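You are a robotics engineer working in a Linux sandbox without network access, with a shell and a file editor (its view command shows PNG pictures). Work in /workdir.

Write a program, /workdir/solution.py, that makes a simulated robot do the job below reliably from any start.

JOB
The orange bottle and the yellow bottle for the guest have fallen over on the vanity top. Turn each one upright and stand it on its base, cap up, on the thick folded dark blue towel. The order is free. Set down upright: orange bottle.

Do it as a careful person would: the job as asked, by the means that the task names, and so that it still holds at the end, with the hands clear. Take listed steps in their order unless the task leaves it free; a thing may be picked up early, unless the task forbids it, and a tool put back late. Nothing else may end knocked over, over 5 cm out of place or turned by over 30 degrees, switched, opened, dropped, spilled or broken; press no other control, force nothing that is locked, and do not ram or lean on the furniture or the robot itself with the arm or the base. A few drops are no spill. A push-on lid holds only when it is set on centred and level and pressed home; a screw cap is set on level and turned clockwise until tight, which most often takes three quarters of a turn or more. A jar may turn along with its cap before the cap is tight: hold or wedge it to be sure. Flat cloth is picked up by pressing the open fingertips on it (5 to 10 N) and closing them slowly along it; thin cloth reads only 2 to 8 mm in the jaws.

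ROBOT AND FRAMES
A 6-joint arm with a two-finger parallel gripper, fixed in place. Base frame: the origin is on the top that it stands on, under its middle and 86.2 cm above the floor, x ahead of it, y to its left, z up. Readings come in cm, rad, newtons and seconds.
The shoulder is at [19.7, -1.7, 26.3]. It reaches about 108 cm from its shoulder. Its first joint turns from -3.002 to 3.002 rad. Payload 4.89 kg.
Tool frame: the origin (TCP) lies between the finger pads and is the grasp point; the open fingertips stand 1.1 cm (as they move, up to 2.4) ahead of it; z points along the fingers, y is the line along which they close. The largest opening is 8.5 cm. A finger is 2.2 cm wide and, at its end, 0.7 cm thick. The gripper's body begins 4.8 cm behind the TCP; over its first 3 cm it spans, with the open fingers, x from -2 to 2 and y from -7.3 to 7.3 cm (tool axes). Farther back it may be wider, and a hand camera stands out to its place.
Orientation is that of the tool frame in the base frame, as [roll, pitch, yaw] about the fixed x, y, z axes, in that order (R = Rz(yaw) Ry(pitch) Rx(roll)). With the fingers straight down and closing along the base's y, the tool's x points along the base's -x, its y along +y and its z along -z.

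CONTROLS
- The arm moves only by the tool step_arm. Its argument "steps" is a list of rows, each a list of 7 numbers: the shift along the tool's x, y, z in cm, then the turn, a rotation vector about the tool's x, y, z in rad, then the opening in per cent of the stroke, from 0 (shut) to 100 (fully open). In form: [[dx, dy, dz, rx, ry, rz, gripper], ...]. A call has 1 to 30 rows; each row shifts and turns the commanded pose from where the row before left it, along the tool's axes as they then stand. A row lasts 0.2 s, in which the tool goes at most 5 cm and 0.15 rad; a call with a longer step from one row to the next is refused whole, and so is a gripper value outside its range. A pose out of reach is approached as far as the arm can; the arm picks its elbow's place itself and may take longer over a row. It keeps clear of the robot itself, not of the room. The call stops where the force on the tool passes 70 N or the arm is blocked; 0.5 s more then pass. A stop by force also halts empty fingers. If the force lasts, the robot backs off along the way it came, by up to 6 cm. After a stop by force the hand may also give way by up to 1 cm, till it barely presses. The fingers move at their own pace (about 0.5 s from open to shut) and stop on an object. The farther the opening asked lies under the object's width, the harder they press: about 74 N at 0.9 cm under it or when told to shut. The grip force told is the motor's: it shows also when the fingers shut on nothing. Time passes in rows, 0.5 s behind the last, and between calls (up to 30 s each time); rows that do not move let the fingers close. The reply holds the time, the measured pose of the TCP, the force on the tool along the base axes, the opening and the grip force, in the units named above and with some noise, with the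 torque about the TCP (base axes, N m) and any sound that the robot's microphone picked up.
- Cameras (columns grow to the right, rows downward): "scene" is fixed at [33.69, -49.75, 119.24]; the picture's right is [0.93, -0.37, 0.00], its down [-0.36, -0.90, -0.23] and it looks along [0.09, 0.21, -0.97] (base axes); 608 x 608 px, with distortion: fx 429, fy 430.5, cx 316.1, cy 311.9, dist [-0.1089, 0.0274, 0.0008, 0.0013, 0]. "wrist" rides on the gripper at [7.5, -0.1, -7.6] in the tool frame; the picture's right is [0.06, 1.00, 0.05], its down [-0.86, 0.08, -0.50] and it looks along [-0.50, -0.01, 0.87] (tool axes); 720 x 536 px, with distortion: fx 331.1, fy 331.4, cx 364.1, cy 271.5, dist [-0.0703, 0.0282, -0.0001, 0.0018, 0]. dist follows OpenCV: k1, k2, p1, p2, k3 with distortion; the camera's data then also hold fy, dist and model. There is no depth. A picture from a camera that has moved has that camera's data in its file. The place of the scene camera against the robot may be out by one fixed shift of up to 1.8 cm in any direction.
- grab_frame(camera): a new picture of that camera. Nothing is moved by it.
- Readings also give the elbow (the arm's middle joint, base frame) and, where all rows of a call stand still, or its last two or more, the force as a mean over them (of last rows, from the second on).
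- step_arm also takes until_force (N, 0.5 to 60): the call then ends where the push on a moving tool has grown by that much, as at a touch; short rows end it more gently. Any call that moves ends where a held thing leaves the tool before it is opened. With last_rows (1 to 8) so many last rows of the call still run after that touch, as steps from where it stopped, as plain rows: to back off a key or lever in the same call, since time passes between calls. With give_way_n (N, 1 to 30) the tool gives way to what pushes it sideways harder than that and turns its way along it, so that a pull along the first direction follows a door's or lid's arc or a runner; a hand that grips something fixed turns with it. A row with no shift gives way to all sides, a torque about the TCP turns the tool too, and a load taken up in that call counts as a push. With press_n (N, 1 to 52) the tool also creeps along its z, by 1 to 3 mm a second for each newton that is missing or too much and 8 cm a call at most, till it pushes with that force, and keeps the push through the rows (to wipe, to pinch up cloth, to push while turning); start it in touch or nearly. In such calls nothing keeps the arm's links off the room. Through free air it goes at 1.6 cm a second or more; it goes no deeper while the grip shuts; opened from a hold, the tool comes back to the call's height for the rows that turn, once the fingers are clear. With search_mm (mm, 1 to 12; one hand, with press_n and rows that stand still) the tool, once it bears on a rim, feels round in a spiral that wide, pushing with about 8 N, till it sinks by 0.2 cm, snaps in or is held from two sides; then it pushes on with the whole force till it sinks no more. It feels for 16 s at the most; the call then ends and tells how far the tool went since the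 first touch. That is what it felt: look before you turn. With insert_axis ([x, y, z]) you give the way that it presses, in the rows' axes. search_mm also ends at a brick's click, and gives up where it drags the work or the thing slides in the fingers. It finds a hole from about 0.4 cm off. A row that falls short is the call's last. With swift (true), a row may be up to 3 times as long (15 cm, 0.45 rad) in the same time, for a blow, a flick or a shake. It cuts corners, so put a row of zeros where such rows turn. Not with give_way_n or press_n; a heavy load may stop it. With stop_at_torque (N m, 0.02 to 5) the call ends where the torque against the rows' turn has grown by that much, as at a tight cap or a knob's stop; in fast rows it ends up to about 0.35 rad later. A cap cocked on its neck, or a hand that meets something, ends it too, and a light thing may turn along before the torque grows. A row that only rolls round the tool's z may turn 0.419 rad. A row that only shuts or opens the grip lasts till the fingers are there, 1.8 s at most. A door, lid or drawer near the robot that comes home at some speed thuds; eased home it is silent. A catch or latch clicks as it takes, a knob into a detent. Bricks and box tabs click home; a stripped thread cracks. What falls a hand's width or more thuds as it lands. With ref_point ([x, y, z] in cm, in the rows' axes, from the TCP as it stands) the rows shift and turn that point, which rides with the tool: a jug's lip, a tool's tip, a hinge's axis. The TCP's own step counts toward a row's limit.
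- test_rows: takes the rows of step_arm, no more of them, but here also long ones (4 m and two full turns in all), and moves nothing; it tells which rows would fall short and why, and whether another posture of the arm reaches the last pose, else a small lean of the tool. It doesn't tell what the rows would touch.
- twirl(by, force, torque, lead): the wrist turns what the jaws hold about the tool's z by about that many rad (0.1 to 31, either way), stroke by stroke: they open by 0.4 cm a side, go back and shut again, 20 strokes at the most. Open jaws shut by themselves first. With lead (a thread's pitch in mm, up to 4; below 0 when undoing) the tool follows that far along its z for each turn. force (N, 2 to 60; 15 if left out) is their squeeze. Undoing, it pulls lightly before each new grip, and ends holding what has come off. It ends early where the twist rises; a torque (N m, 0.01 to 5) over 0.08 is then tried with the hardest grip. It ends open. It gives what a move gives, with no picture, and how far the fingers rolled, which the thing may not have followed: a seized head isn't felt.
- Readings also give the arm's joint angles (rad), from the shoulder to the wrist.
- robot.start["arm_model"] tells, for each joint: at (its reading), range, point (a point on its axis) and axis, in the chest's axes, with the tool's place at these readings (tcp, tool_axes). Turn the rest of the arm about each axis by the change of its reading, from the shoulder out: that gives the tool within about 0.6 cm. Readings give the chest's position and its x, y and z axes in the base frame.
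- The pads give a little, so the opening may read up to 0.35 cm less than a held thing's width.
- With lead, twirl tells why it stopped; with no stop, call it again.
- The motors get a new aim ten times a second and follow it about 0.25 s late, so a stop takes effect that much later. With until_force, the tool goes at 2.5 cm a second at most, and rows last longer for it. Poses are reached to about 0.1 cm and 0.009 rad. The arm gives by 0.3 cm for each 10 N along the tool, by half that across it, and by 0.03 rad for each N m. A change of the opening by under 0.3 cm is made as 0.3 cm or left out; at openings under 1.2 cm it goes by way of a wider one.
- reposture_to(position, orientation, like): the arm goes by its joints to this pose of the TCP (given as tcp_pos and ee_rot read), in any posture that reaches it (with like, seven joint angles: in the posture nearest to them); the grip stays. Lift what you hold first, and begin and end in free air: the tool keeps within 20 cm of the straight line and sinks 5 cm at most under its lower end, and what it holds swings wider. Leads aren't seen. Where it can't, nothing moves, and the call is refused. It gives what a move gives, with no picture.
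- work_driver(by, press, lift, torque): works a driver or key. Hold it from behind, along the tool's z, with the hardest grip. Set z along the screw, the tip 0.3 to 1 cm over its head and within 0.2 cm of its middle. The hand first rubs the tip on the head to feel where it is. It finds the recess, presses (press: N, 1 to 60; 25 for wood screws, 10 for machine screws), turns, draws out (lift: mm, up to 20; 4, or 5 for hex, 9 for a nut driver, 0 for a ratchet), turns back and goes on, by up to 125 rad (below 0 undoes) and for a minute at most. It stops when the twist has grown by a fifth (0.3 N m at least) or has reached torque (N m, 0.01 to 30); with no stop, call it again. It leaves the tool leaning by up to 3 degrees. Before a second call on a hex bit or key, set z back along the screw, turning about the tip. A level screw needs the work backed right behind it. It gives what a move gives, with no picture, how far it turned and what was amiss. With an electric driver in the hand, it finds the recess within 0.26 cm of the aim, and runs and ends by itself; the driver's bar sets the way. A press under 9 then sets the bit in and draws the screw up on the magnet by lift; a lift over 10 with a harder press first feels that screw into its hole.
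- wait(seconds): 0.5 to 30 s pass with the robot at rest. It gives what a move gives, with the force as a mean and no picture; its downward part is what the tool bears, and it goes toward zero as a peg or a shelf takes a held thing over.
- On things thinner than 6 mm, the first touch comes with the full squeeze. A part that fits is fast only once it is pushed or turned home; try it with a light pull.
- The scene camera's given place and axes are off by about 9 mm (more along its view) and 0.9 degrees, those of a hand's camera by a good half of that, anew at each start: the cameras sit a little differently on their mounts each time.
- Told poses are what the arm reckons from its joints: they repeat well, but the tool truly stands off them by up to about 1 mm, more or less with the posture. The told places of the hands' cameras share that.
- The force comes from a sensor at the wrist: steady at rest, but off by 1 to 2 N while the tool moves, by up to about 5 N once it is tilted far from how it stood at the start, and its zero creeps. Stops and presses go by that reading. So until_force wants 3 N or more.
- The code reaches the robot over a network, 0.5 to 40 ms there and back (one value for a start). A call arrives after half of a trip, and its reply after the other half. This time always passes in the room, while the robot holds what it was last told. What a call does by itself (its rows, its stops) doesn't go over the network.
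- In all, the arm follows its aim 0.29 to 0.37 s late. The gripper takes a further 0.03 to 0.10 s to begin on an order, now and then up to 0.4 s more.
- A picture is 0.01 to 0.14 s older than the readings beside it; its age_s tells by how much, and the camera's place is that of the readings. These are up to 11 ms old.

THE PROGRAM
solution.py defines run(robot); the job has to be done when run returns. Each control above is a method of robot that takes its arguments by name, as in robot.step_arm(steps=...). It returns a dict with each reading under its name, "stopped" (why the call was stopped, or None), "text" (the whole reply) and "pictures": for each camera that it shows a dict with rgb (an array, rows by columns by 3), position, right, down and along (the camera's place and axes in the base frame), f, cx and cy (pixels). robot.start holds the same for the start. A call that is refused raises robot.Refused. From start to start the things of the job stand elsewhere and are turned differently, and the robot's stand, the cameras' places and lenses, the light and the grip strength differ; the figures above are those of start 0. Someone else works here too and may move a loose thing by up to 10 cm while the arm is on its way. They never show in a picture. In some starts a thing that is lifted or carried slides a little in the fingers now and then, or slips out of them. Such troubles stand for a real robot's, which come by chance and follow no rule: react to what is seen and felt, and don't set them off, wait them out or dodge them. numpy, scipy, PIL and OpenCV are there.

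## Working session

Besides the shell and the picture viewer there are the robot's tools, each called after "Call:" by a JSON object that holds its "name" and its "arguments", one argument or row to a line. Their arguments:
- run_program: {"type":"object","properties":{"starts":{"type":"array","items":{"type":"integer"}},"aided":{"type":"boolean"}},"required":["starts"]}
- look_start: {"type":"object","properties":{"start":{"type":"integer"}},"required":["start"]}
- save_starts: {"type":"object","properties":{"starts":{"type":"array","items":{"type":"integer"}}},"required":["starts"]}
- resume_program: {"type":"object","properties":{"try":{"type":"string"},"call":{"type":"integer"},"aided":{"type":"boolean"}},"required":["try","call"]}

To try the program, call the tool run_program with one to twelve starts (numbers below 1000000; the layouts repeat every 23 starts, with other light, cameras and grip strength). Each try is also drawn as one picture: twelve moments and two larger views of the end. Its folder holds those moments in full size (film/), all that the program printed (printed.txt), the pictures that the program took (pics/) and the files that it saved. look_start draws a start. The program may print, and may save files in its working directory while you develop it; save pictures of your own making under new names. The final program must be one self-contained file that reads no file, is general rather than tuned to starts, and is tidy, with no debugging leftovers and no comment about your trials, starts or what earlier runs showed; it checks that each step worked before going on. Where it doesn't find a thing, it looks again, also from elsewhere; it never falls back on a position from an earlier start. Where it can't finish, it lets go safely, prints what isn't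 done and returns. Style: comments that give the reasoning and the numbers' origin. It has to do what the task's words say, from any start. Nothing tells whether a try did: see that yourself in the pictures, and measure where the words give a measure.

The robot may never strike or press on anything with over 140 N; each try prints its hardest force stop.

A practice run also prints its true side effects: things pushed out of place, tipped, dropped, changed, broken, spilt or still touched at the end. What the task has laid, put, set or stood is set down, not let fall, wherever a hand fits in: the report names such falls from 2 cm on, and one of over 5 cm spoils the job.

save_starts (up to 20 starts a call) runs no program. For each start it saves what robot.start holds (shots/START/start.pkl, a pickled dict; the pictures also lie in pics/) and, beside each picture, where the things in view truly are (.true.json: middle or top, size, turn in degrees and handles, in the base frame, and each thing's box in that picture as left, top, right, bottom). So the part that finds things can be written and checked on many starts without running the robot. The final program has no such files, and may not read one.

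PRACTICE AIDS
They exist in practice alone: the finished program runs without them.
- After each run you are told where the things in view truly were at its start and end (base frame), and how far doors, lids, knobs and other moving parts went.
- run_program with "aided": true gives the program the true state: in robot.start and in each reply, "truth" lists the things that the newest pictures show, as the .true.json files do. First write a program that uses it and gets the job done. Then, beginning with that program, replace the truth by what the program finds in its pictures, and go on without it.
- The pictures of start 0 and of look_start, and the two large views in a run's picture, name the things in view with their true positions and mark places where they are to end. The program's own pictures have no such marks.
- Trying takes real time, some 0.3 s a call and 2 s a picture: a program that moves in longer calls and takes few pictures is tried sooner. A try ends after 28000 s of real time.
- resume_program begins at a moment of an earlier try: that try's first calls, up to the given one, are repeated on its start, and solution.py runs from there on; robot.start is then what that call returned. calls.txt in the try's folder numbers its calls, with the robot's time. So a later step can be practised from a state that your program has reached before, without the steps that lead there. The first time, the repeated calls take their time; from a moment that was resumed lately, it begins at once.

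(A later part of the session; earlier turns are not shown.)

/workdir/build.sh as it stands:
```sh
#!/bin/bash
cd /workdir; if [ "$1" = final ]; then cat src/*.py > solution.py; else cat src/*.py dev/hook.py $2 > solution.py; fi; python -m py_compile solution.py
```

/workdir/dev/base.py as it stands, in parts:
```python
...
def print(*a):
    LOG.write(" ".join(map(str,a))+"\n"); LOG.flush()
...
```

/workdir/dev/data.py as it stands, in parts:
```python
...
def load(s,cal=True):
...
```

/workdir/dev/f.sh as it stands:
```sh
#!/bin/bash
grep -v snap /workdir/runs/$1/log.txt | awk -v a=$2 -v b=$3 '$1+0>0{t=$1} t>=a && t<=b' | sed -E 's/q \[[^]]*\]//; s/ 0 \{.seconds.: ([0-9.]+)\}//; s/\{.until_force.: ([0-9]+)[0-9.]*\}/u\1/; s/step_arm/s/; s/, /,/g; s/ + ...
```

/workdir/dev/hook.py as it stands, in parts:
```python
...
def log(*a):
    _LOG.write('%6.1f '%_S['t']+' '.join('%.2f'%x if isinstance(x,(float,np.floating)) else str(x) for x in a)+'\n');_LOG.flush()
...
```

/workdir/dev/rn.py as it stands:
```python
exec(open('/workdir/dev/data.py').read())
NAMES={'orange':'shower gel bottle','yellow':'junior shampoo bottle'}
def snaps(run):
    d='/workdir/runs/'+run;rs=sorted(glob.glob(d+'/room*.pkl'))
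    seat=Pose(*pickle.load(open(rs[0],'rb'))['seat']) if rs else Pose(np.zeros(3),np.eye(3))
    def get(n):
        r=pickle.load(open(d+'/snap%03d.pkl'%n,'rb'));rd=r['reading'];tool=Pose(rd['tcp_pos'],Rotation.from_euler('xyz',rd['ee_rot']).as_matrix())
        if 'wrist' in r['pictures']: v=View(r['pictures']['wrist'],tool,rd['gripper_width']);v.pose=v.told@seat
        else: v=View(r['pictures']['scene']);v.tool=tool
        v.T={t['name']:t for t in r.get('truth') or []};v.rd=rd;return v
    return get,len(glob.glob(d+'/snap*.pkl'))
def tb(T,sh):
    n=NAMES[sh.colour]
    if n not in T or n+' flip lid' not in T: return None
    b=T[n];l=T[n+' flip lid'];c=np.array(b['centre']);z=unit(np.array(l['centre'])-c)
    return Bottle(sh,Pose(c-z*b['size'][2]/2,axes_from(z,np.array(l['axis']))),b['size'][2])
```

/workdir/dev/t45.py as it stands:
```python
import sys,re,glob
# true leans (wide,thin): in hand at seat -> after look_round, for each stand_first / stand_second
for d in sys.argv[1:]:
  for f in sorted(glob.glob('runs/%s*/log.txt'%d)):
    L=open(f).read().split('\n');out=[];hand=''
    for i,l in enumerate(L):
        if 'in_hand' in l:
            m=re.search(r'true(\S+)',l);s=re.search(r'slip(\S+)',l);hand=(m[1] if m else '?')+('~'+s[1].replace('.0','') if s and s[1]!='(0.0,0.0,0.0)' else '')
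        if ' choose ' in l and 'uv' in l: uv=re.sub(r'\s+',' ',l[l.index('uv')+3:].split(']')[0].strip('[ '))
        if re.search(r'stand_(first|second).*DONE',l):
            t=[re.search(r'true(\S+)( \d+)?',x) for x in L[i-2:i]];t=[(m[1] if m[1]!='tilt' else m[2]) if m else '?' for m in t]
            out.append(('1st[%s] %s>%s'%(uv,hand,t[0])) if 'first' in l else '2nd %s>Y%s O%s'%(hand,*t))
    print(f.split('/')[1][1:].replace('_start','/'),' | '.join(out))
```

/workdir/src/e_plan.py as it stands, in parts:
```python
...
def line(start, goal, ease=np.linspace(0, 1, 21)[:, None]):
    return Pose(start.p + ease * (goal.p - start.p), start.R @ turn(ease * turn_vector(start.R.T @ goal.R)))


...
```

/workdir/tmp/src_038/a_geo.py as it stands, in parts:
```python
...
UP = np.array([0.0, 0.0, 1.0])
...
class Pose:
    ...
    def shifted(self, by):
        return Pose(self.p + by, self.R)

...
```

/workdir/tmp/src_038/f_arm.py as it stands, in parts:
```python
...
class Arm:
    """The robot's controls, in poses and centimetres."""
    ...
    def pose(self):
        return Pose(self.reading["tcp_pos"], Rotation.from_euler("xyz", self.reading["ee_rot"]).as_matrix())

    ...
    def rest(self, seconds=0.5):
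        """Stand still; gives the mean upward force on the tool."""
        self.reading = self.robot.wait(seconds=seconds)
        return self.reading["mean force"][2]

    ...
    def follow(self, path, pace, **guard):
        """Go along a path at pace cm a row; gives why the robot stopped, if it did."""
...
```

```bash
cd /workdir; python dev/t45.py 039; python dev/t54.py 039; python dev/ew.py 039_start8 039_start18 039_start3
```

```text
39/10 1st[2.75 1.45] (-0.1,-4.6)>(0.5,-5.3) | 2nd (0.3,1.0)>Y(0.5,-3.7) O(-1.4,1.0)
39/11 1st[2.71 -2.83] (0.1,6.0)>(-0.4,7.0) | 2nd (0.0,0.0)>Y(-2.7,3.7) O(-3.1,-0.1)
39/14 1st[-2.76 2.93] (-0.3,-5.0)>(-0.3,-4.9) | 2nd (-0.4,0.4)>Y(1.2,-2.6) O(-2.9,0.4)
39/15 1st[-2.78 -3.02] (0.1,-5.3)>(-0.3,-5.8) | 2nd (0.0,0.0)>Y(1.3,-2.4) O(2.9,0.7)
39/18 
39/19 1st[2.59 1.38] (-0.2,4.6)>(0.7,5.9) | 2nd (-0.6,0.2)>Y(-0.6,1.8) O(-4.5,-0.4)
39/3 1st[2.71 2.89] (0.1,-4.5)~(1,0.2,0.5)>(-0.4,-5.1) | 2nd (-0.1,0.6)>Y(-0.6,-3.1) O(-1.7,-0.2)
39/8 1st[-2.67 2.75] (0.2,-1.7)~(-0,0.6,-0,-4.1)>(2.7,-2.0) | 2nd (0.0,0.0)~(2,0.5,0)>Y97 O(-0.3,0.5) | 1st[2.76 2.82] (-0.3,3.4)~(2.2,0.4,-0.4,1.3)>(1.4,4.0) | 2nd (3.1,-1.3)~(0.8,1,-0.2,-1.3)>Y(1.4,2.3) O(1.8,-3.1)
first v u yaw lean: -0.35 -0.18 135 -0 | -0.33 -0.21 136 -0 | -0.16 -0.20 124 +1 | -0.13 -0.17 112 -1 | 0.28 -0.11 34 +3 | 0.32 0.17 137 +1 | 0.35 -0.25 45 -0 | 0.36 -0.24 45 +0
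second v u yaw lean: -0.36 -0.19 136 +1 | -0.33 -0.22 136 -1 | -0.17 -0.19 125 +0 | -0.13 -0.16 112 +1 | 0.34 0.17 137 +1 | 0.35 -0.23 45 +3 | 0.37 -0.26 45 +1
== 039_start8 
 33.5 0.90 tilt40.0 h0.480 s0.40 cam+1 w 6.61 uv [ 21.65 -11.88]  88 LEFT !!71.6 'the orange bottle has slipped out of the fingers') LOOK recover OK 
 93.4 2.45 tilt40.0 h0.760 s0.40 cam+1 w 5.71 uv [20.52 -7.87]  !!112.5 'the jaws shut to 7.0 cm on a bottle of 5.8 cm') LOOK recover OK 
 134.5 2.49 tilt40.0 h0.760 s0.40 cam+1 w 5.74 uv [20.81 -8.34]  !!147.6 'the jaws shut to 7.0 cm on a bottle of 5.7 cm') LOOK recover OK 
 169.4 2.56 tilt40.0 h0.760 s0.40 cam+1 w 5.74 uv [20.85 -8.5 ]  !!182.7 'the jaws shut to 7.0 cm on a bottle of 5.6 cm') LOOK recover OK 
 204.8 2.59 tilt40.0 h0.760 s0.40 cam-1 w 5.74 uv [20.86 -8.71]  90 [#137s w7.0 O14] [#138s w7.0 O6] (-0.2,-6.2)~(0,0.2,3) [#141s w7.0 O3] (-0.4,-3.0)~(0.3,0.5,4.9) (-0.7,-0.4)~(0.3,0.5,4.9) [#150s w7.5 O90] !!261.8 'the orange bottle is not where it was') LOOK recover OK 
 278.0 18.61 tilt45.0 h0.420 s0.80 cam-1 w 6.48 uv [16.01 21.36]  !!300.4 "the hand ended 1.5 cm short of its goal (stopped in row 26: the fo LOOK recover OK 
 323.2 18.86 tilt45.0 h0.420 s0.80 cam-1 w 6.46 uv [ 26.61 -17.25]  !!339.0 "the hand ended 1.4 cm short of its goal (stopped in row 25: the fo LOOK recover OK 
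 361.7 18.88 tilt45.0 h0.420 s0.80 cam-1 w 6.47 uv [ 26.61 -17.25]  !!378.1 "the hand ended 1.5 cm short of its goal (stopped in row 27: the fo LOOK recover OK 
 401.0 17.84 tilt30.0 h0.420 s1.60 cam-1 w 6.46 uv [24.25 21.36]  !!427.4 'the orange bottle has slipped out of the fingers') LOOK recover OK 
 449.1 12.74 tilt40.0 h0.420 s0.40 cam-1 w 6.47 uv [ 26.62 -17.25]  90~(2.1,0.1,-0.1,1) [#272s w6.8 O2] (-1.4,-1.6)~(2.1,0.1,-0.1,1) (-1.4,-1.6)~(2.1,0.1,-0.1,1) [#284s w8.3 O90] !!506.3 'the orange bottle is not where it was') LOOK recover OK 
 526.0 0.47 tilt40.0 h0.480 s0.40 cam+1 w 6.60 uv [-21.04 -1.21]  90 [#315s w6.7 O0] (0.5,-0.3) (0.3,0.5) stand_on_top OK 
 575.7 1.58 tilt30.0 h0.670 s-0.40 cam-1 w 4.53 uv [-2.67 2.75]  (0.0,0.0)~(-0,0.6,-0,-4.1) (-0.3,-0.7)~(-0,0.6,-0,-4.1) (-0.3,-0.7)~(-0,0.6,-0,-4.1) (0.2,-1.7)~(-0,0.6,-0,-4.1) [#368s w5.2 Y3] LOOK stand_first OK 
 677.6 0.06 tilt10.0 h0.670 s-0.80 cam+1 w 4.10 uv [ 2.48 -2.43]  [#405s w4.0 O3] (-0.5,2.9)~(4.4,0.1,-0.1,1.7) [#410s w5.5 O0] !!705.1 'the bottle slid too far in the fingers') LOOK recover OK 
 725.3 0.06 tilt10.0 h0.670 s-0.80 cam+1 w 4.15 uv [ 2.51 -2.47]  (-0.5,0.3)~(2,0.5,0) (0.5,0.3)~(2,0.5,0) (0.1,0.8)~(2,0.5,0) [#444s w3.9 Y97] (0.0,0.0)~(2,0.5,0) LOOK stand_second OK 
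 817.8 0.06 tilt10.0 h0.670 s-0.80 cam+1 w 4.09 uv [13.72 16.71]  (0.0,0.0) (1.3,-0.4)~(0.4,0.5,-0.2) (0.8,0.0)~(0.4,0.5,-0.2) stand_on_top OK 
 869.5 2.91 tilt40.0 h0.540 s0.80 cam+1 w 7.85 uv [-9.09 16.82]  !!889.2 'the hand ended 2.0 cm short of its goal (stopped in row 30: the ar LOOK recover OK 
 911.1 2.76 tilt30.0 h0.480 s0.40 cam+1 w 7.81 uv [-9.84 29.82]  96 [#543s w7.8 Y1] (-0.2,1.2)~(1.5,-0.7,-0.3,0.7) (0.5,1.5)~(1.5,-0.7,-0.3,0.7) stand_on_top OK 
 964.9 0.08 tilt10.0 h0.670 s-0.40 cam+1 w 4.52 uv [2.76 2.82]  (-0.7,-1.4)~(2.2,0.4,-0.4,1.3) (0.7,3.8)~(2.2,0.4,-0.4,1.3) (-0.1,2.9)~(2.2,0.4,-0.4,1.3) (-0.3,3.4)~(2.2,0.4,-0.4,1.3) [#596s w4.8 Y4] LOOK stand_first OK 
 1063.0 0.11 tilt10.0 h0.670 s-0.80 cam+1 w 4.14 uv [-2.72 -1.92]  (0.4,0.4)~(3.5,1.1,-0) !!1091.6 'the bottle slid too far in the fingers') LOOK recover OK 
 1112.0 0.21 tilt10.0 h0.720 s-0.80 cam+1 w 3.96 uv [-5.07 -4.15]  (0.4,-0.4) [#666s w4.2 O4] (4.0,-0.3)~(0.8,1,-0.2,-1.3) (3.6,-1.1)~(0.8,1,-0.2,-1.3) (3.1,-1.3)~(0.8,1,-0.2,-1.3) LOOK stand_second OK
== 039_start18 
 39.2 1.08 tilt30.0 h0.420 s1.20 cam+1 w 6.28 uv [23.24 19.01]  89 [#46s w6.4 O1] (-0.6,0.1)~(-1.1,0.3,10.9,0.6) [#49s w6.4 O11] (0.7,-11.0)~(-1.2,0.4,11.8,0.7) [#55s w6.9 O20] [#58s w8.5 O38 Y108] !!105.8 'the orange bottle is not where it was') [#62s w8.5 O32] [#63s w8.5 O13] [#64s w8.5 O90] LOOK recover OK 
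 134.5 1.54 tilt0.0 h0.420 s0.00 cam+1 w 6.35 uv [20.65 2.7 ]  90~(0,0,0,-5.3) [#89s w6.7 O0] (-0.6,-0.0)~(0,0,0,-5.3) (-0.6,0.6)~(0,0,0,-5.3) stand_on_top OK 
 187.8 0.96 tilt25.0 h0.720 s-0.80 cam-1 w 4.29 uv [-2.77 2.92]  !!201.5 'the yellow bottle is not where it was') LOOK recover OK !!220.8 o way was found to move the yellow bottle') LOOK recover OK !!236.4 o way was found to move the yellow bottle') LOOK recover OK !!249.8 o way was found to move the yellow bottle') LOOK recover OK
== 039_start3 
 37.4 0.09 tilt20.0 h0.420 s0.40 cam+1 w 6.86 uv [-17.33 -21.01]  91~(-0.1,0,1) LEFT !!74.0 'the orange bottle has slipped out of the fingers') LOOK recover OK 
 93.8 0.09 tilt20.0 h0.420 s0.40 cam+1 w 6.87 uv [-16.64 -19.97]  !!102.5 'the orange bottle is not where it was') LOOK recover OK 
 122.0 0.07 tilt10.0 h0.420 s0.00 cam+1 w 6.89 uv [-10.73 -19.12]  LEFT !!140.0 'the orange bottle has slipped out of the fingers') LOOK recover OK 
 160.7 0.09 tilt20.0 h0.420 s0.40 cam+1 w 6.90 uv [-16.53 -19.8 ]  90~(-0.1,0,-0.4,0.9) LEFT !!183.5 'the orange bottle has slipped out of the fingers') LOOK recover OK 
 203.7 0.09 tilt20.0 h0.420 s0.40 cam+1 w 6.89 uv [-12.71 -21.28]  89~(-0,0.4,5.4,0.6) [#140s w6.9 O6] (-0.3,6.2)~(-0,0.4,5.4,0.6) (-0.6,5.1)~(-0,0.4,4.7) [#149s w7.5 O0] stand_on_top OK 
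 253.7 0.82 tilt20.0 h0.670 s0.00 cam-1 w 4.82 uv [2.71 2.89]  (0.0,0.5) [#169s w4.8 Y3] (0.1,-4.5)~(1,0.2,0.5) (-0.4,-4.1)~(1,0.2,0.5) (0.1,-4.5)~(1,0.2,0.5) LOOK stand_first OK 
 351.5 0.04 tilt5.0 h0.670 s-0.40 cam+1 w 4.36 uv [-2.26 -2.49]  (0.4,0.4) (-0.1,0.6) (-0.1,0.6) (-0.1,0.6) LOOK stand_second OK
```

```bash
cd /workdir && dev/f.sh 039_start18 39 108 150 | tail -32; grep snap runs/039_start18/log.txt | sed -n '12,20p' | tr '\n' ' ' | tr -s ' '; cat dev/t27.py | head -30
```

```text
 y(90,18,18) lean 0.4 L 19.9 | err(0.1,-0.1,-0.1) truetilt 0 
 o(50,13,2) lean 91.6 L 17.5 | err(-0.1,-0.1,0.0) ax(0.2,1.6) yaw3 true90 L 18.0
 39.2 test None | every row is in reach
 39.2 choose cost 1.08 tilt30.0 h0.420 s1.20 cam+1 w 6.28 uv [23.24 19.01] yaw 76.80
 60.8 #35 s 18 [47.35,13.25,9.94] F [-2.3,2.0,-0.6] w 8.52 0.00 s89 j0 
 61.8 #36 wait [47.36,13.25,9.97] F [-2.22,1.83,-0.86] w 8.52 0.00 s89 j0 
 61.8 confirm o(50,13,2) lean 90.0 L 17.6 | err(-0.1,-0.1,0.0) ax(0.0,0.0) yaw2 true90 L 18.0
 66.1 #38 s 17 u7 [51.64,12.78,3.05] F [-2.8,2.8,-0.7] w 8.52 0.10 s89 j0 
 67.1 #39 wait [51.63,12.78,3.04] F [-2.65,2.87,-0.5] w 8.52 0.00 s89 j0 
 68.8 #40 s 3 [51.62,12.77,3.09] F [-2.44,2.28,1.64] w 6.36 27.40 s89 j0 
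 68.8 close_on tilt31.5 h0.418 s1.20 cam+1 o(50,13,2) lean 90.0 L 17.6 | err(-0.0,-0.1,0.0) ax(0.7,0.6) yaw0 true89 L 18.0
 71.1 #42 s 7 [51.53,12.77,7.01] F [-2.2,1.7,-5.1] w 6.36 28.20 s89 j0 
 72.1 #43 wait [51.54,12.78,7.01] F [-2.07,1.81,-5.1] w 6.36 27.60 s89 j0 
 72.1 check_hold (2s) in_hand slip(0.0,0.0,0.0) tilt31.5 h0.418 s1.20 cam+1 o(50,13,6) lean 90.1 L 17.6 | err(-0.0,-0.1,-0.0) ax(0.2,0.7) yaw0 true89 
 76.1 #45 s 6 u15 [51.67,12.96,10.62] F [-2.5,2.2,-5.5] w 6.36 28.20 s88 j0 
 82.2 #46 s 27 [58.98,24.11,15.75] F [-0.2,-2.0,-3.3] w 6.36 27.70 s1 j0 
 83.2 #47 wait [58.98,24.11,15.76] F [-0.18,-2.11,-3.1] w 6.36 27.70 s1 j0 
 83.2 check_hold (2s) in_hand slip(-1.1,0.3,10.9,0.6) tilt20.6 h0.355 s0.87 cam+1 o(58,24,18) lean 11.1 L 17.6 | err(-0.1,-0.1,0.9) ax(-0.5,11.0) yaw0
 87.9 #49 s 7 u15 [54.61,23.88,11.85] F [-0.6,-2.3,-3.8] w 6.36 28.00 s11 j0 
 89.0 #50 wait [54.62,23.88,11.86] F [-0.57,-2.35,-4.02] w 6.36 28.00 s11 j0 
 89.0 check_hold (2s) in_hand slip(-1.2,0.4,11.8,0.7) tilt19.7 h0.352 s0.77 cam+1 o(54,24,14) lean 0.9 L 17.6 | err(-0.0,-0.2,0.9) ax(-0.5,11.9) yaw0 
 93.9 #52 s 11 u7 [54.5,23.75,7.01] F [-0.8,-2.0,-2.7] w 6.36 27.90 s12 j0 stopped in row 11: the force on the tool changed by as much as was asked; t
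 94.8 #53 s 1 u7 [54.61,23.79,7.0] F [-0.5,-2.7,3.8] w 6.36 27.70 s13 j0 
 96.2 #54 s 30 u7 [54.62,23.81,7.0] F [-0.6,-2.8,-2.0] w 6.36 27.80 s13 j0 stopped in row 5: the force on the tool changed by as much as was asked; th
 97.7 #55 s 3 [54.5,23.83,7.03] F [-0.5,-2.18,0.37] w 6.91 0.10 s20 j0 
 99.2 #56 s 3 [54.51,23.83,7.03] F [-0.32,-2.13,0.82] w 7.92 0.00 s20 j0 
 101.0 #57 s 3 [54.53,23.83,7.04] F [-0.14,-2.02,0.91] w 8.52 0.00 s20 j0 
 104.5 #58 s 14 [61.99,24.65,9.64] F [-1.2,-2.2,-1.2] w 8.52 0.10 s38 j108 
 105.8 #59 s 3 [61.99,24.65,9.64] F [-0.93,-2.29,-1.12] w 8.52 0.10 s38 j89 ('heard','thud')
 105.8 !! confirm Trouble('the orange bottle is not where it was')
 105.8 !! stand_on_top Trouble('the orange bottle is not where it was')
 107.2 #61 s 3 [61.99,24.65,9.64] F [-0.89,-2.26,-1.1] w 8.52 0.10 s38 j89 
 39.2 snap 11 wrist 61.8 snap 12 wrist 68.8 snap 13 wrist 72.1 snap 14 wrist 83.2 snap 15 wrist 89.0 snap 16 wrist 105.8 snap 17 wrist 122.3 snap 18 wrist 126.6 snap 19 wrist exec(open('dev/rn.py').read())
ims=[]
for a in sys.argv[1:]:
  run,c,ns=a.split(':');get,n=snaps(run);sh=ORANGE if c=='o' else YELLOW
  for k in map(int,ns.split(',')):
    v=get(k);im=v.rgb[:,:,::-1].copy();b=tb(v.T,sh)
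    im[~v.clear]//=2
    cv2.drawContours(im,cv2.findContours(v.colour(sh.colour),cv2.RETR_LIST,cv2.CHAIN_APPROX_NONE)[0],-1,(255,0,255),2)
    if b:
        for u in b.outline(v)[1]: cv2.circle(im,tuple(map(int,u)),4,(0,255,0),-1)
    cv2.putText(im,'%s %d'%(run,k),(10,40),0,1,(0,0,255),2);ims.append(im)
mont(ims,'tmp/a.png',4,400)
```

```bash
cd /workdir && python dev/t27.py 039_start18:o:13,14,15,17; grep '#58 \|#57 ' runs/039_start18/log.txt | cut -c1-200; ls runs/039_start18/film | head -20 | tr '\n' ' '
```

```text
 101.0     #57 step_arm 3  [54.53, 23.83, 7.04] F [-0.14, -2.02, 0.91] w 8.52 0.00 q [0.18 1.11 1.01 0.89 1.51 0.03] s20 j0 
 104.5     #58 step_arm 14  [61.99, 24.65, 9.64] F [-1.2, -2.2, -1.2] w 8.52 0.10 q [0.17 1.31 0.53 0.6  1.51 0.03] s38 j108 
00_0s.png 01_12s.png 02_32s.png 03_62s.png 04_82s.png 05_99s.png 06_116s.png 07_143s.png 08_170s.png 09_200s.png 10_236s.png 11_263s.png 
```

View /workdir/tmp/a.png

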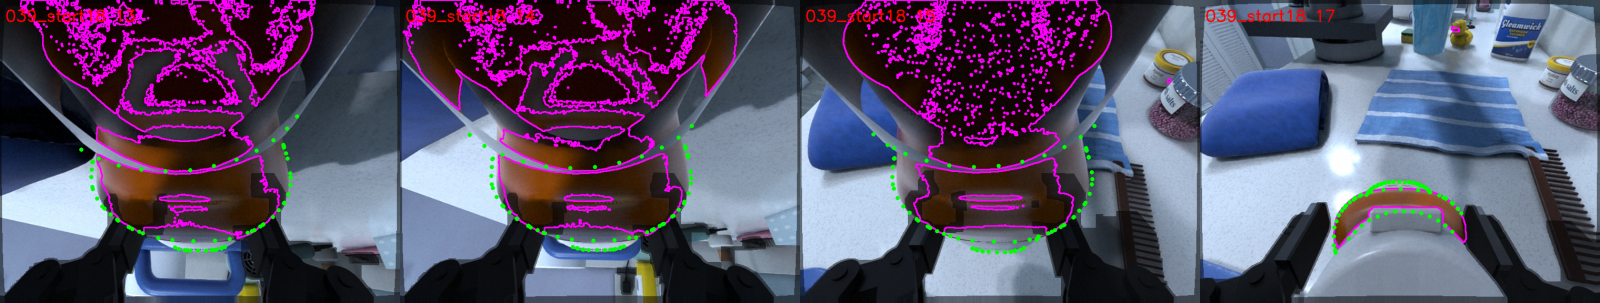

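```bash
cd /workdir && dev/f.sh 039_start8 243 262 150 | tail -12;  dev/f.sh 039_start8 488 507 150 | tail -12; grep -n snap runs/039_start8/log.txt | awk '$2>240 && $2<305 || $2>420 && $2<435 || $2>488 && $2<515 {printf "%s:%s ",$2,$4}'
```

```text
 245.4 #145 wait [68.55,3.75,19.85] F [-1.63,-0.12,-3.56] w 6.95 46.40 s1 j0 
 245.4 check_hold (2s) in_hand slip(0.3,0.5,4.9) tilt44.9 h0.772 s-0.06 cam-1 o(68,4,15) lean 0.4 L 18.1 | err(-0.0,-0.3,0.1) ax(0.5,0.8) yaw2 true(-0
 250.1 #147 s 11 u8 [68.52,3.66,15.21] F [-1.0,-0.4,2.5] w 6.95 45.60 s1 j0 stopped in row 11: the force on the tool changed by as much as was asked; 
 250.9 #148 s 1 u8 [68.42,3.68,14.99] F [0.0,-1.3,8.9] w 6.95 46.80 s2 j0 
 253.1 #149 s 30 u8 [68.43,3.7,14.75] F [-0.1,0.9,4.4] w 6.95 46.50 s2 j0 stopped in row 8: the force on the tool changed by as much as was asked; the
 255.3 #150 s 3 [68.46,3.7,14.81] F [-1.32,0.07,1.68] w 7.45 0.00 s90 j0 
 256.8 #151 s 3 [68.46,3.7,14.81] F [-1.48,0.16,1.76] w 8.45 0.10 s90 j0 
 258.0 #152 s 3 [68.46,3.7,14.81] F [-1.47,0.13,1.75] w 8.45 0.10 s90 j0 
 260.6 #153 s 10 [63.07,1.99,20.21] F [-1.5,0.3,1.2] w 8.45 0.00 s90 j0 
 261.8 #154 s 3 [63.06,1.98,20.22] F [-1.53,0.35,1.24] w 8.45 0.10 s90 j0 
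 261.8 !! confirm Trouble('the orange bottle is not where it was')
 261.8 !! stand_on_top Trouble('the orange bottle is not where it was')
 488.8 #276 wait [76.12,-2.39,15.47] F [-2.23,0.36,-2.92] w 6.75 46.40 s2 j0 
 488.8 check_hold (2s) in_hand slip(2.1,0.1,-0.1,1.0) tilt40.0 h0.536 s0.62 cam-1 o(77,-2,15) lean 0.1 L 18.1 | err(-0.0,-0.4,0.3) ax(1.3,1.7) yaw8 tr
 493.2 #278 s 10 u11 [76.17,-2.46,10.6] F [-2.0,0.4,-2.2] w 6.75 46.70 s2 j0 
 496.2 #279 s 30 u11 [76.16,-2.47,9.81] F [-1.9,-0.4,1.3] w 6.75 46.40 s2 j0 stopped in row 12: the force on the tool changed by as much as was asked;
 498.0 #280 s 30 u11 [76.1,-2.45,9.8] F [-1.0,-0.6,1.9] w 6.75 46.10 s2 j0 stopped in row 7: the force on the tool changed by as much as was asked; th
 499.9 #281 s 3 [76.12,-2.46,9.82] F [-1.62,-0.38,1.13] w 7.33 0.60 s1 j0 
 501.3 #282 s 3 [76.13,-2.47,9.78] F [-1.57,-0.32,0.96] w 8.32 0.00 s3 j0 
 502.5 #283 s 3 [76.13,-2.47,9.78] F [-1.55,-0.26,0.9] w 8.32 0.10 s3 j0 
 505.1 #284 s 10 [70.08,-3.17,14.82] F [-1.5,0.3,1.7] w 8.32 0.10 s90 j0 
 506.3 #285 s 3 [70.08,-3.16,14.81] F [-1.54,0.38,1.76] w 8.32 0.10 s90 j0 
 506.3 !! confirm Trouble('the orange bottle is not where it was')
 506.3 !! stand_on_top Trouble('the orange bottle is not where it was')
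241.7:38 245.4:39 261.8:40 267.6:41 271.1:42 274.4:43 278.0:44 294.4:45 423.3:61 488.8:70 506.3:71 
```

View /workdir/runs/039_start8/film.png

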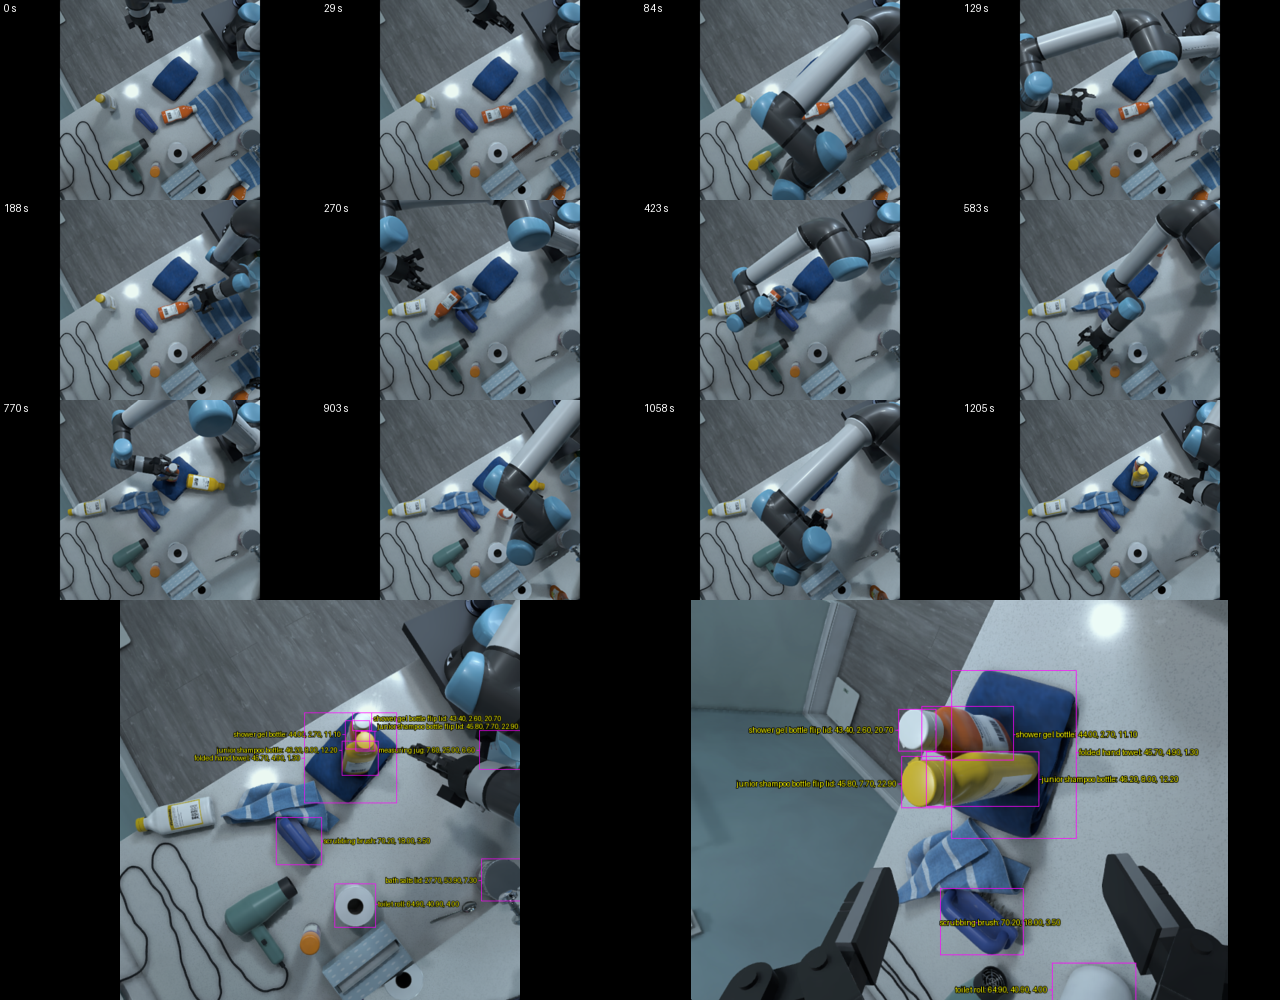

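```bash
cd /workdir && python dev/t27.py 039_start8:o:12,35,36,37; dev/f.sh 039_start8 50 72 130 | tail -11;  dev/f.sh 039_start8 205 242 130 | tail -14 | head -10; dev/f.sh 039_start8 93 94 150 | tail -4
```

```text
 60.3 #37 s 17 u7 [54.32,23.02,2.31] F [-1.7,1.3,1.8] w 8.53 0.00 s88 j0 
 61.3 #38 wait [54.32,23.03,2.32] F [-1.83,1.09,1.85] w 8.53 0.10 s88 j0 
 62.9 #39 s 3 [54.29,23.03,2.34] F [-1.64,0.92,2.35] w 6.67 47.00 s88 j0 
 62.9 close_on tilt41.5 h0.480 s0.42 cam+1 o(54,23,2) lean 88.4 L 18.0 | err(-0.1,-0.1,0.3) ax(-0.3,-0.4) yaw1 true89 L 18.3
 65.1 #41 s 7 [54.25,23.04,6.31] F [-1.5,1.1,-3.4] w 6.67 46.40 s88 j0 
 66.1 #42 wait [54.26,23.04,6.31] F [-1.59,1.12,-3.34] w 6.67 46.30 s88 j0 
 66.1 check_hold (2s) in_hand slip(0.0,0.0,0.0) tilt41.5 h0.480 s0.42 cam+1 o(54,23,6) lean 88.4 L 18.0 | err(-0.0,-0.2,0.3) ax(-0
 69.0 #44 s 2 u15 [54.31,22.94,7.32] F [-1.2,1.3,-3.8] w 6.60 44.50 s86 j0 
 70.6 #45 s 30 [56.32,20.97,13.7] F [-1.5,0.9,1.6] w 0.00 36.10 s89 j0 stopped in row 6: the held thing left the tool; the command
 71.6 #46 wait [56.31,20.97,13.69] F [-1.54,0.97,1.38] w 0.00 36.00 s89 j0 
 71.6 !! stand_on_top Trouble('the orange bottle has slipped out of the fingers')
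 218.5 #130 wait [50.03,21.03,2.16] F [-1.86,0.94,2.15] w 8.53 0.10 s89 j0 
 219.9 #131 s 3 [50.05,21.06,2.18] F [-1.55,0.89,2.38] w 7.00 46.90 s89 j0 
 219.9 close_on tilt40.1 h0.758 s0.43 cam-1 o(55,20,2) lean 89.2 L 18.1 | err(-0.1,-0.1,0.3) ax(-0.0,-0.2) yaw0 true89 L 18.3
 222.0 #133 s 7 [49.96,21.18,6.1] F [-1.8,0.8,-3.4] w 7.00 46.80 s89 j0 
 223.1 #134 wait [49.96,21.19,6.1] F [-1.82,0.84,-3.54] w 7.00 46.90 s89 j0 
 223.1 check_hold (2s) in_hand slip(0.0,0.0,0.0) tilt40.1 h0.758 s0.43 cam-1 o(55,20,6) lean 89.4 L 18.1 | err(-0.0,-0.0,0.3) ax(-
 226.9 #136 s 4 u15 [50.24,21.08,10.03] F [-1.3,0.8,-3.5] w 7.00 46.70 s89 j0 
 233.6 #137 s 30 [63.47,5.4,30.69] F [-1.8,0.3,-2.9] w 7.00 46.90 s14 j0 
 235.4 #138 s 6 [64.28,2.36,22.15] F [-1.7,0.3,-2.8] w 7.00 47.30 s6 j0 
 236.4 #139 wait [64.28,2.37,22.18] F [-1.81,0.23,-2.78] w 7.00 46.90 s6 j0 
 o(54,21,2) lean 89.4 L 18.0 | err(-0.2,-0.2,0.1) ax(-0.0,-0.0) yaw-0 true89 L 18.3
 93.4 recover (6s) DONE
 93.4 test None | every row is in reach
 93.4 choose cost 2.45 tilt40.0 h0.760 s0.40 cam+1 w 5.71 uv [20.52 -7.87] yaw -92.04
```

View /workdir/tmp/a.png

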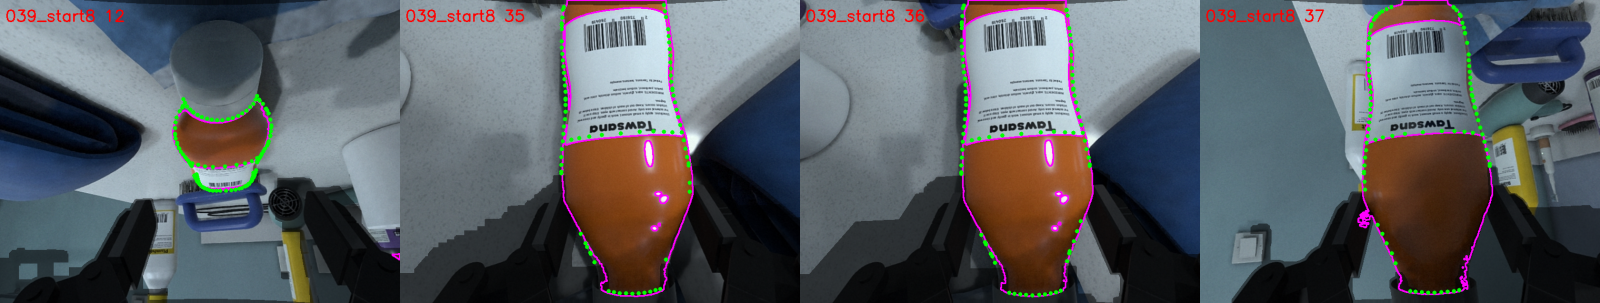

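```bash
cd /workdir && cat > dev/t55.py <<'EOF'
# when did a thing move?  args: run name
import sys,re,pickle,numpy as np
f='runs/%s/'%sys.argv[1];last=None
for l in open(f+'log.txt'):
    m=re.search(r'snap (\d+)',l)
    if m:
        T={t['name']:t for t in pickle.load(open(f+'snap%03d.pkl'%int(m[1]),'rb')).get('truth') or []}
        t=T.get(sys.argv[2])
        if t:
            c=np.array(t['centre'])
            if last is None or np.abs(c-last).max()>.5: print(l[:6],m[1],'prev',prev if last is not None else '',c,t.get('corners',''),T.get('shower gel bottle flip lid',{}).get('centre'));last=c
            prev=l[:6].strip()
EOF
python dev/t55.py 039_start8 'face cloth' | head -4; python dev/t55.py 037_start2 'face cloth' | head -5; python dev/ew.py 037_start2 | cut -c1-260 | head -8
```

```text
  56.1 12 prev  [32.2 32.6 -0.4] [[19.8, 17.3, -0.4], [47.8, 20.9, -0.2], [45.0, 48.0, 0.3], [17.2, 45.6, -0.2]] [44.7, 25.1, 2.0]
 219.9 35 prev 213.5 [32.3 32.  -0.4] [[19.7, 17.1, -0.4], [47.8, 19.5, -0.2], [44.8, 46.9, 1.0], [17.5, 45.5, -0.2]] [45.4, 22.0, 1.7]
 236.4 37 prev 223.1 [65.6  8.9  1.7] [[69.5, -1.0, 1.0], [76.0, 9.0, 0.9], [62.2, 21.3, -0.3], [55.3, 13.4, 0.5]] [64.2, 2.4, 26.9]
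 261.8 40 prev 245.4 [64.8  9.4  1.4] [[70.0, -1.6, 0.5], [75.2, 8.1, -0.3], [65.6, 21.4, 0.1], [55.1, 14.1, 0.9]] [87.0, 9.4, 1.8]
   0.0 0 prev  [38.4 36.4 -0.4] [[25.4, 19.6, -0.4], [55.6, 23.8, -0.3], [51.7, 53.6, -0.4], [21.9, 50.1, -0.3]] None
 187.0 29 prev 180.0 [45.3 31.1  1. ] [[52.8, 24.0, 1.0], [46.6, 42.2, -0.3], [31.8, 43.1, -0.3], [35.2, 22.8, -0.4]] [54.8, 24.7, 28.3]
 204.3 31 prev 190.5 [45.6 31.9  0.8] [[35.6, 22.9, -0.4], [54.2, 26.6, 0.6], [46.7, 43.3, -0.2], [31.7, 43.0, -0.3]] [34.8, 17.2, 1.8]
== 037_start2 
 45.0 0.16 tilt10.0 h0.420 s0.40 cam+1 w 6.81 uv [ 8.12 -17.91]  89 LEFT !!88.9 'the orange bottle has slipped out of the fingers') LOOK recover OK 
 109.4 0.06 tilt20.0 h0.420 s0.00 cam+1 w 6.85 uv [ 19.22 -11.91]  88 LEFT !!135.9 'the orange bottle has slipped out of the fingers') LOOK recover OK 
 158.2 0.06 tilt20.0 h0.420 s0.00 cam+1 w 6.84 uv [ 24.05 -11.01]  89 [#100s w6.9 O3] (-0.0,3.5)~(0,-0.5,0) (0.7,3.9)~(0,-0.5,0) [#108s w7.4 O85] !!204.3 'the orange bottle is not where it was') LOOK recover OK 
 224.9 0.72 tilt20.0 h0.420 s0.40 cam+1 w 6.79 uv [ 15.07 -16.67]  89 [#139s w6.9 O0] (0.0,0.0) (-0.6,0.1) stand_on_top OK 
 273.2 1.81 tilt40.0 h0.670 s0.40 cam+1 w 4.81 uv [-3.58 0.87]  (-0.1,0.5) [#167s w4.9 Y3] (-0.2,-4.3) (-0.0,-4.8) (-0.0,-4.8) [#182s w5.5 Y7] LOOK stand_first OK 
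 367.0 0.02 tilt5.0 h0.670 s-0.80 cam+1 w 4.32 uv [3.86 0.28]  (0.0,0.0)~(2,0.5,0) [#222s w4.3 O3] (0.9,-2.6)~(4.5,0.5,0) (0.8,-2.1)~(4.5,0.5,0) (2.0,-2.3)~(4.5,0.5,0) [#238s w4.9 O6] [#239s w4.9 Y10] [#243s w5.3 O9] LOOK None stand_second OK None None None
```

```bash
cd /workdir && python - <<'EOF'
import pickle,cv2,numpy as np
ims=[]
for run,ks in (('037_start2',(12,19,26,28,29)),('039_start8',(18,33,34))):
  for k in ks:
    r=pickle.load(open('runs/%s/snap%03d.pkl'%(run,k),'rb'));T={t['name']:t for t in r['truth']}
    print(k,r['reading']['tcp_pos'],T.get('face cloth',{}).get('corners',[0,0,0])[1:3],T.get('shower gel bottle',{}).get('centre'),T.get('shower gel bottle flip lid',{}).get('centre'))
    ims.append(cv2.resize(r['pictures']['wrist']['rgb'][:,:,::-1],(400,298)))
cv2.imwrite('tmp/a.png',np.vstack([np.hstack(ims[:4]),np.hstack(ims[4:])]))
EOF
```

```text
12 [57.83, 18.2, 9.98] [[55.6, 23.8, -0.3], [51.7, 53.6, -0.4]] [58.0, 18.3, 1.7] [48.5, 14.4, 1.7]
19 [52.08, 26.58, 9.49] [[51.0, 23.5, -0.3], [51.8, 53.2, -0.4]] [52.7, 25.8, 1.9] [47.1, 34.3, 2.2]
26 [50.53, 26.24, 9.53] [[52.2, 23.8, -0.6], [51.9, 53.1, -0.4]] [51.2, 25.5, 1.8] [44.9, 33.5, 2.1]
28 [52.11, 24.24, 5.9] [[52.7, 25.6, -0.3], [51.9, 53.1, -0.4]] [51.2, 25.4, 5.7] [45.0, 33.5, 5.9]
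29 [55.69, 25.02, 16.51] [[46.6, 42.2, -0.3], [31.8, 43.1, -0.3]] [55.4, 24.9, 18.0] [54.8, 24.7, 28.3]
18 [57.8, 6.36, 36.45] [0, 0] [54.6, 20.8, 1.6] [45.1, 22.6, 1.7]
33 [56.37, 5.3, 31.04] [0, 0] [54.8, 20.4, 1.6] [45.3, 22.1, 1.7]
34 [45.07, 22.1, 8.33] [[47.7, 19.5, -0.2], [44.8, 46.9, 1.0]] [54.8, 20.4, 1.6] [45.3, 22.1, 1.7]
```

View /workdir/tmp/a.png

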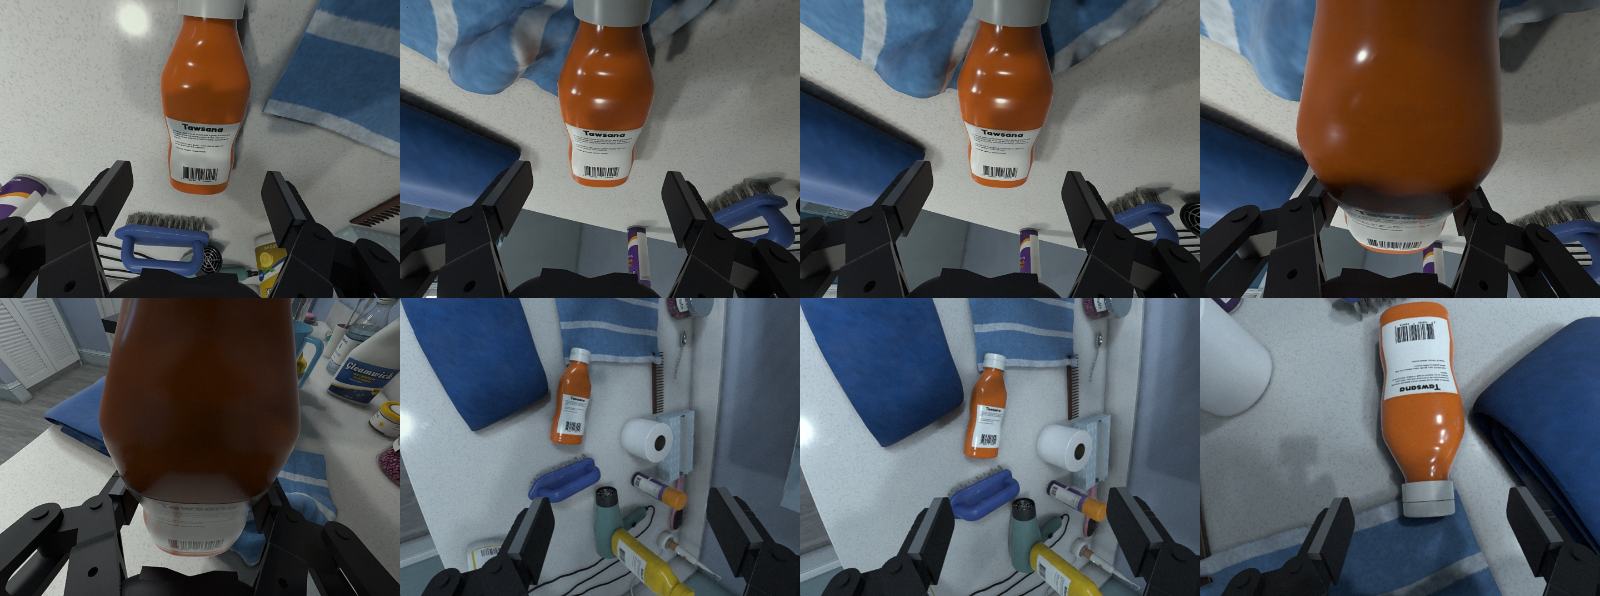

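```bash
cd /workdir; cat > dev/x20.py <<'EOF'
def _run(robot):
    arm=Arm(robot);arm.opening=0.0
    def see(tag):
        arm.rest();robot.grab_frame(camera='scene');c=_T.get('face cloth',{});log('NOTE',tag,c.get('centre'),c.get('corners'),c.get('top_z'),c.get('_n'),_T.get('shower gel bottle flip lid',{}).get('centre'),arm.reading['mean force'],'\n')
    see('start')
    arm.follow(line(arm.pose,arm.pose.shifted(4*UP)),1.0);see('up8')
    for name,d in (('z',UP),('y',np.array([0,1.,0])),('x',np.array([1.,0,0]))):
        v=arm.pose.R.T@d*2.5
        arm.reading=robot.step_arm(steps=[[*(s*v),0,0,0,0] for s in (1,0,-1,0)*3]);see('shake '+name)
    arm.follow(line(arm.pose,arm.pose.shifted(5*UP)),1.0);see('up13')
    arm.follow(line(arm.pose,arm.pose.shifted(5*UP)),1.0);see('up18')
    arm.follow(line(arm.pose,arm.pose.shifted(8*UP)),1.0);see('up26')
EOF
./build.sh dev dev/x20.py
```

```text
(no output)
```

Call:
{"name": "resume_program", "arguments": {
  "try": "039_start8",
  "call": 134,
  "aided": true
}}

```text
start 8: the program ran to its end; ended at 248 s after 24 calls; force stops 0; side effects: face cloth was pushed out of place; shower gel is still touched; picture: runs/040_start8/film.png
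truly, at the start (base frame, cm): shower gel bottle middle [54.1, 23.2, 1.8], turned -101.0 degrees; folded hand towel middle [45.7, 4.9, 1.8]; junior shampoo bottle middle [89.7, 30.2, 17.6], turned -175.0 degrees; box of gauze pads middle [82.0, -1.7, 4.6], turned 65.0 degrees
truly, at the end (base frame, cm): shower gel bottle middle [54.8, 20.4, 27.2], turned -101.0 degrees; folded hand towel middle [45.8, 4.9, 1.8]; junior shampoo bottle middle [89.7, 30.2, 17.6], turned -175.0 degrees; box of bandages middle [55.3, 36.5, 4.6], turned 79.0 degrees; face cloth middle [40.3, 24.9, 0.9], its own corners [[45.1, 31.7, 1.3], [24.0, 35.0, -0.2], [36.2, 11.0, 1.9], [54.6, 17.4, 2.7]], 61% lying open; wide-tooth comb middle [49.1, 36.7, 0.1], turned -128.0 degrees; scrubbing brush middle [71.7, 18.1, 3.5], turned -76.0 degrees; toilet roll middle [70.3, 40.8, 4.0], turned -100.0 degrees; junior shampoo bottle flip lid middle [89.6, 30.2, 28.3], turned to -0.0 degrees (shut 0.0, open 150.0); bath salts lid middle [27.7, 53.9, 7.3], turned -166.0 degrees
truly, parts that move: junior shampoo bottle flip lid turns from 0 (shut) to 150 (open) degrees: -0 at the start, -0 to -0 on the way, -0 at the end; shower gel bottle flip lid turns from 0 (shut) to 150 (open) degrees: 0 at the start, 0 to 0.1 on the way, 0 at the end; top left vanity drawer slides from 0 (shut) to 615 (open) mm: 0 at the start, 0 to 0 on the way, 0 at the end; second left vanity drawer slides from 0 (shut) to 615 (open) mm: 0 at the start, 0 to 0 on the way, 0 at the end; hair dryer switch slides from 0 (shut) to 18 (open) mm: -0 at the start, -0 to -0 on the way, -0 at the end; right mirror door turns from 0 (shut) to 105 (open) degrees: 0 at the start, 0 to 0 on the way, 0 at the end
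```

```bash
cd /workdir && grep -h 'NOTE\|Error' runs/040*/log.txt | sed 's/, /,/g'
```

```text
 224.2 NOTE start [32.8,31.6,0.0] [[20.4,16.4,-0.4],[47.9,19.6,3.3],[45.0,46.7,0.9],[17.8,44.8,-0.2]] 3.60 3 [45.3,22.1,5.6] [-1.83,0.84,-3.54] 
 226.8 NOTE up8 [33.9,30.3,0.7] [[22.1,14.8,-0.4],[48.0,19.7,7.5],[45.9,45.6,0.9],[18.7,43.0,-0.2]] 7.70 6 [45.3,22.1,5.6] [-1.43,0.89,-3.64] 
 230.9 NOTE shake z [35.2,28.9,0.4] [[23.9,13.0,-0.4],[48.2,19.9,7.8],[46.2,44.0,1.2],[19.8,41.2,-0.2]] 7.80 9 [45.3,22.1,5.6] [-1.66,0.96,-2.92] 
 234.9 NOTE shake y [35.1,29.0,0.6] [[23.9,13.0,-0.4],[48.0,19.9,8.2],[46.2,44.0,1.2],[19.8,41.2,-0.2]] 8.60 12 [45.3,22.1,5.6] [-1.6,1.06,-3.1] 
 239.0 NOTE shake x [35.8,28.6,0.6] [[25.7,12.0,-0.4],[48.0,19.9,8.2],[46.2,44.0,1.2],[19.9,39.9,-0.2]] 8.60 15 [45.3,22.1,5.6] [-1.44,0.98,-3.08] 
 241.8 NOTE up13 [36.1,27.7,2.3] [[25.9,11.3,0.1],[48.0,20.0,13.2],[47.1,42.0,1.2],[21.2,39.3,-0.2]] 13.50 18 [45.3,22.1,5.6] [-1.58,0.8,-3.54] 
 244.7 NOTE up18 [37.7,26.0,4.4] [[33.0,9.9,-0.3],[48.0,20.0,18.3],[47.3,36.6,1.6],[22.8,36.3,-0.2]] 18.50 21 [45.3,22.1,5.6] [-1.57,0.8,-3.79] 
 248.1 NOTE up26 [40.3,24.9,0.9] [[36.2,11.0,1.9],[54.6,17.4,2.7],[34.6,37.0,-0.2],[24.0,35.0,-0.2]] 6.10 24 [45.3,22.1,5.6] [-1.59,0.48,-3.23] 
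```

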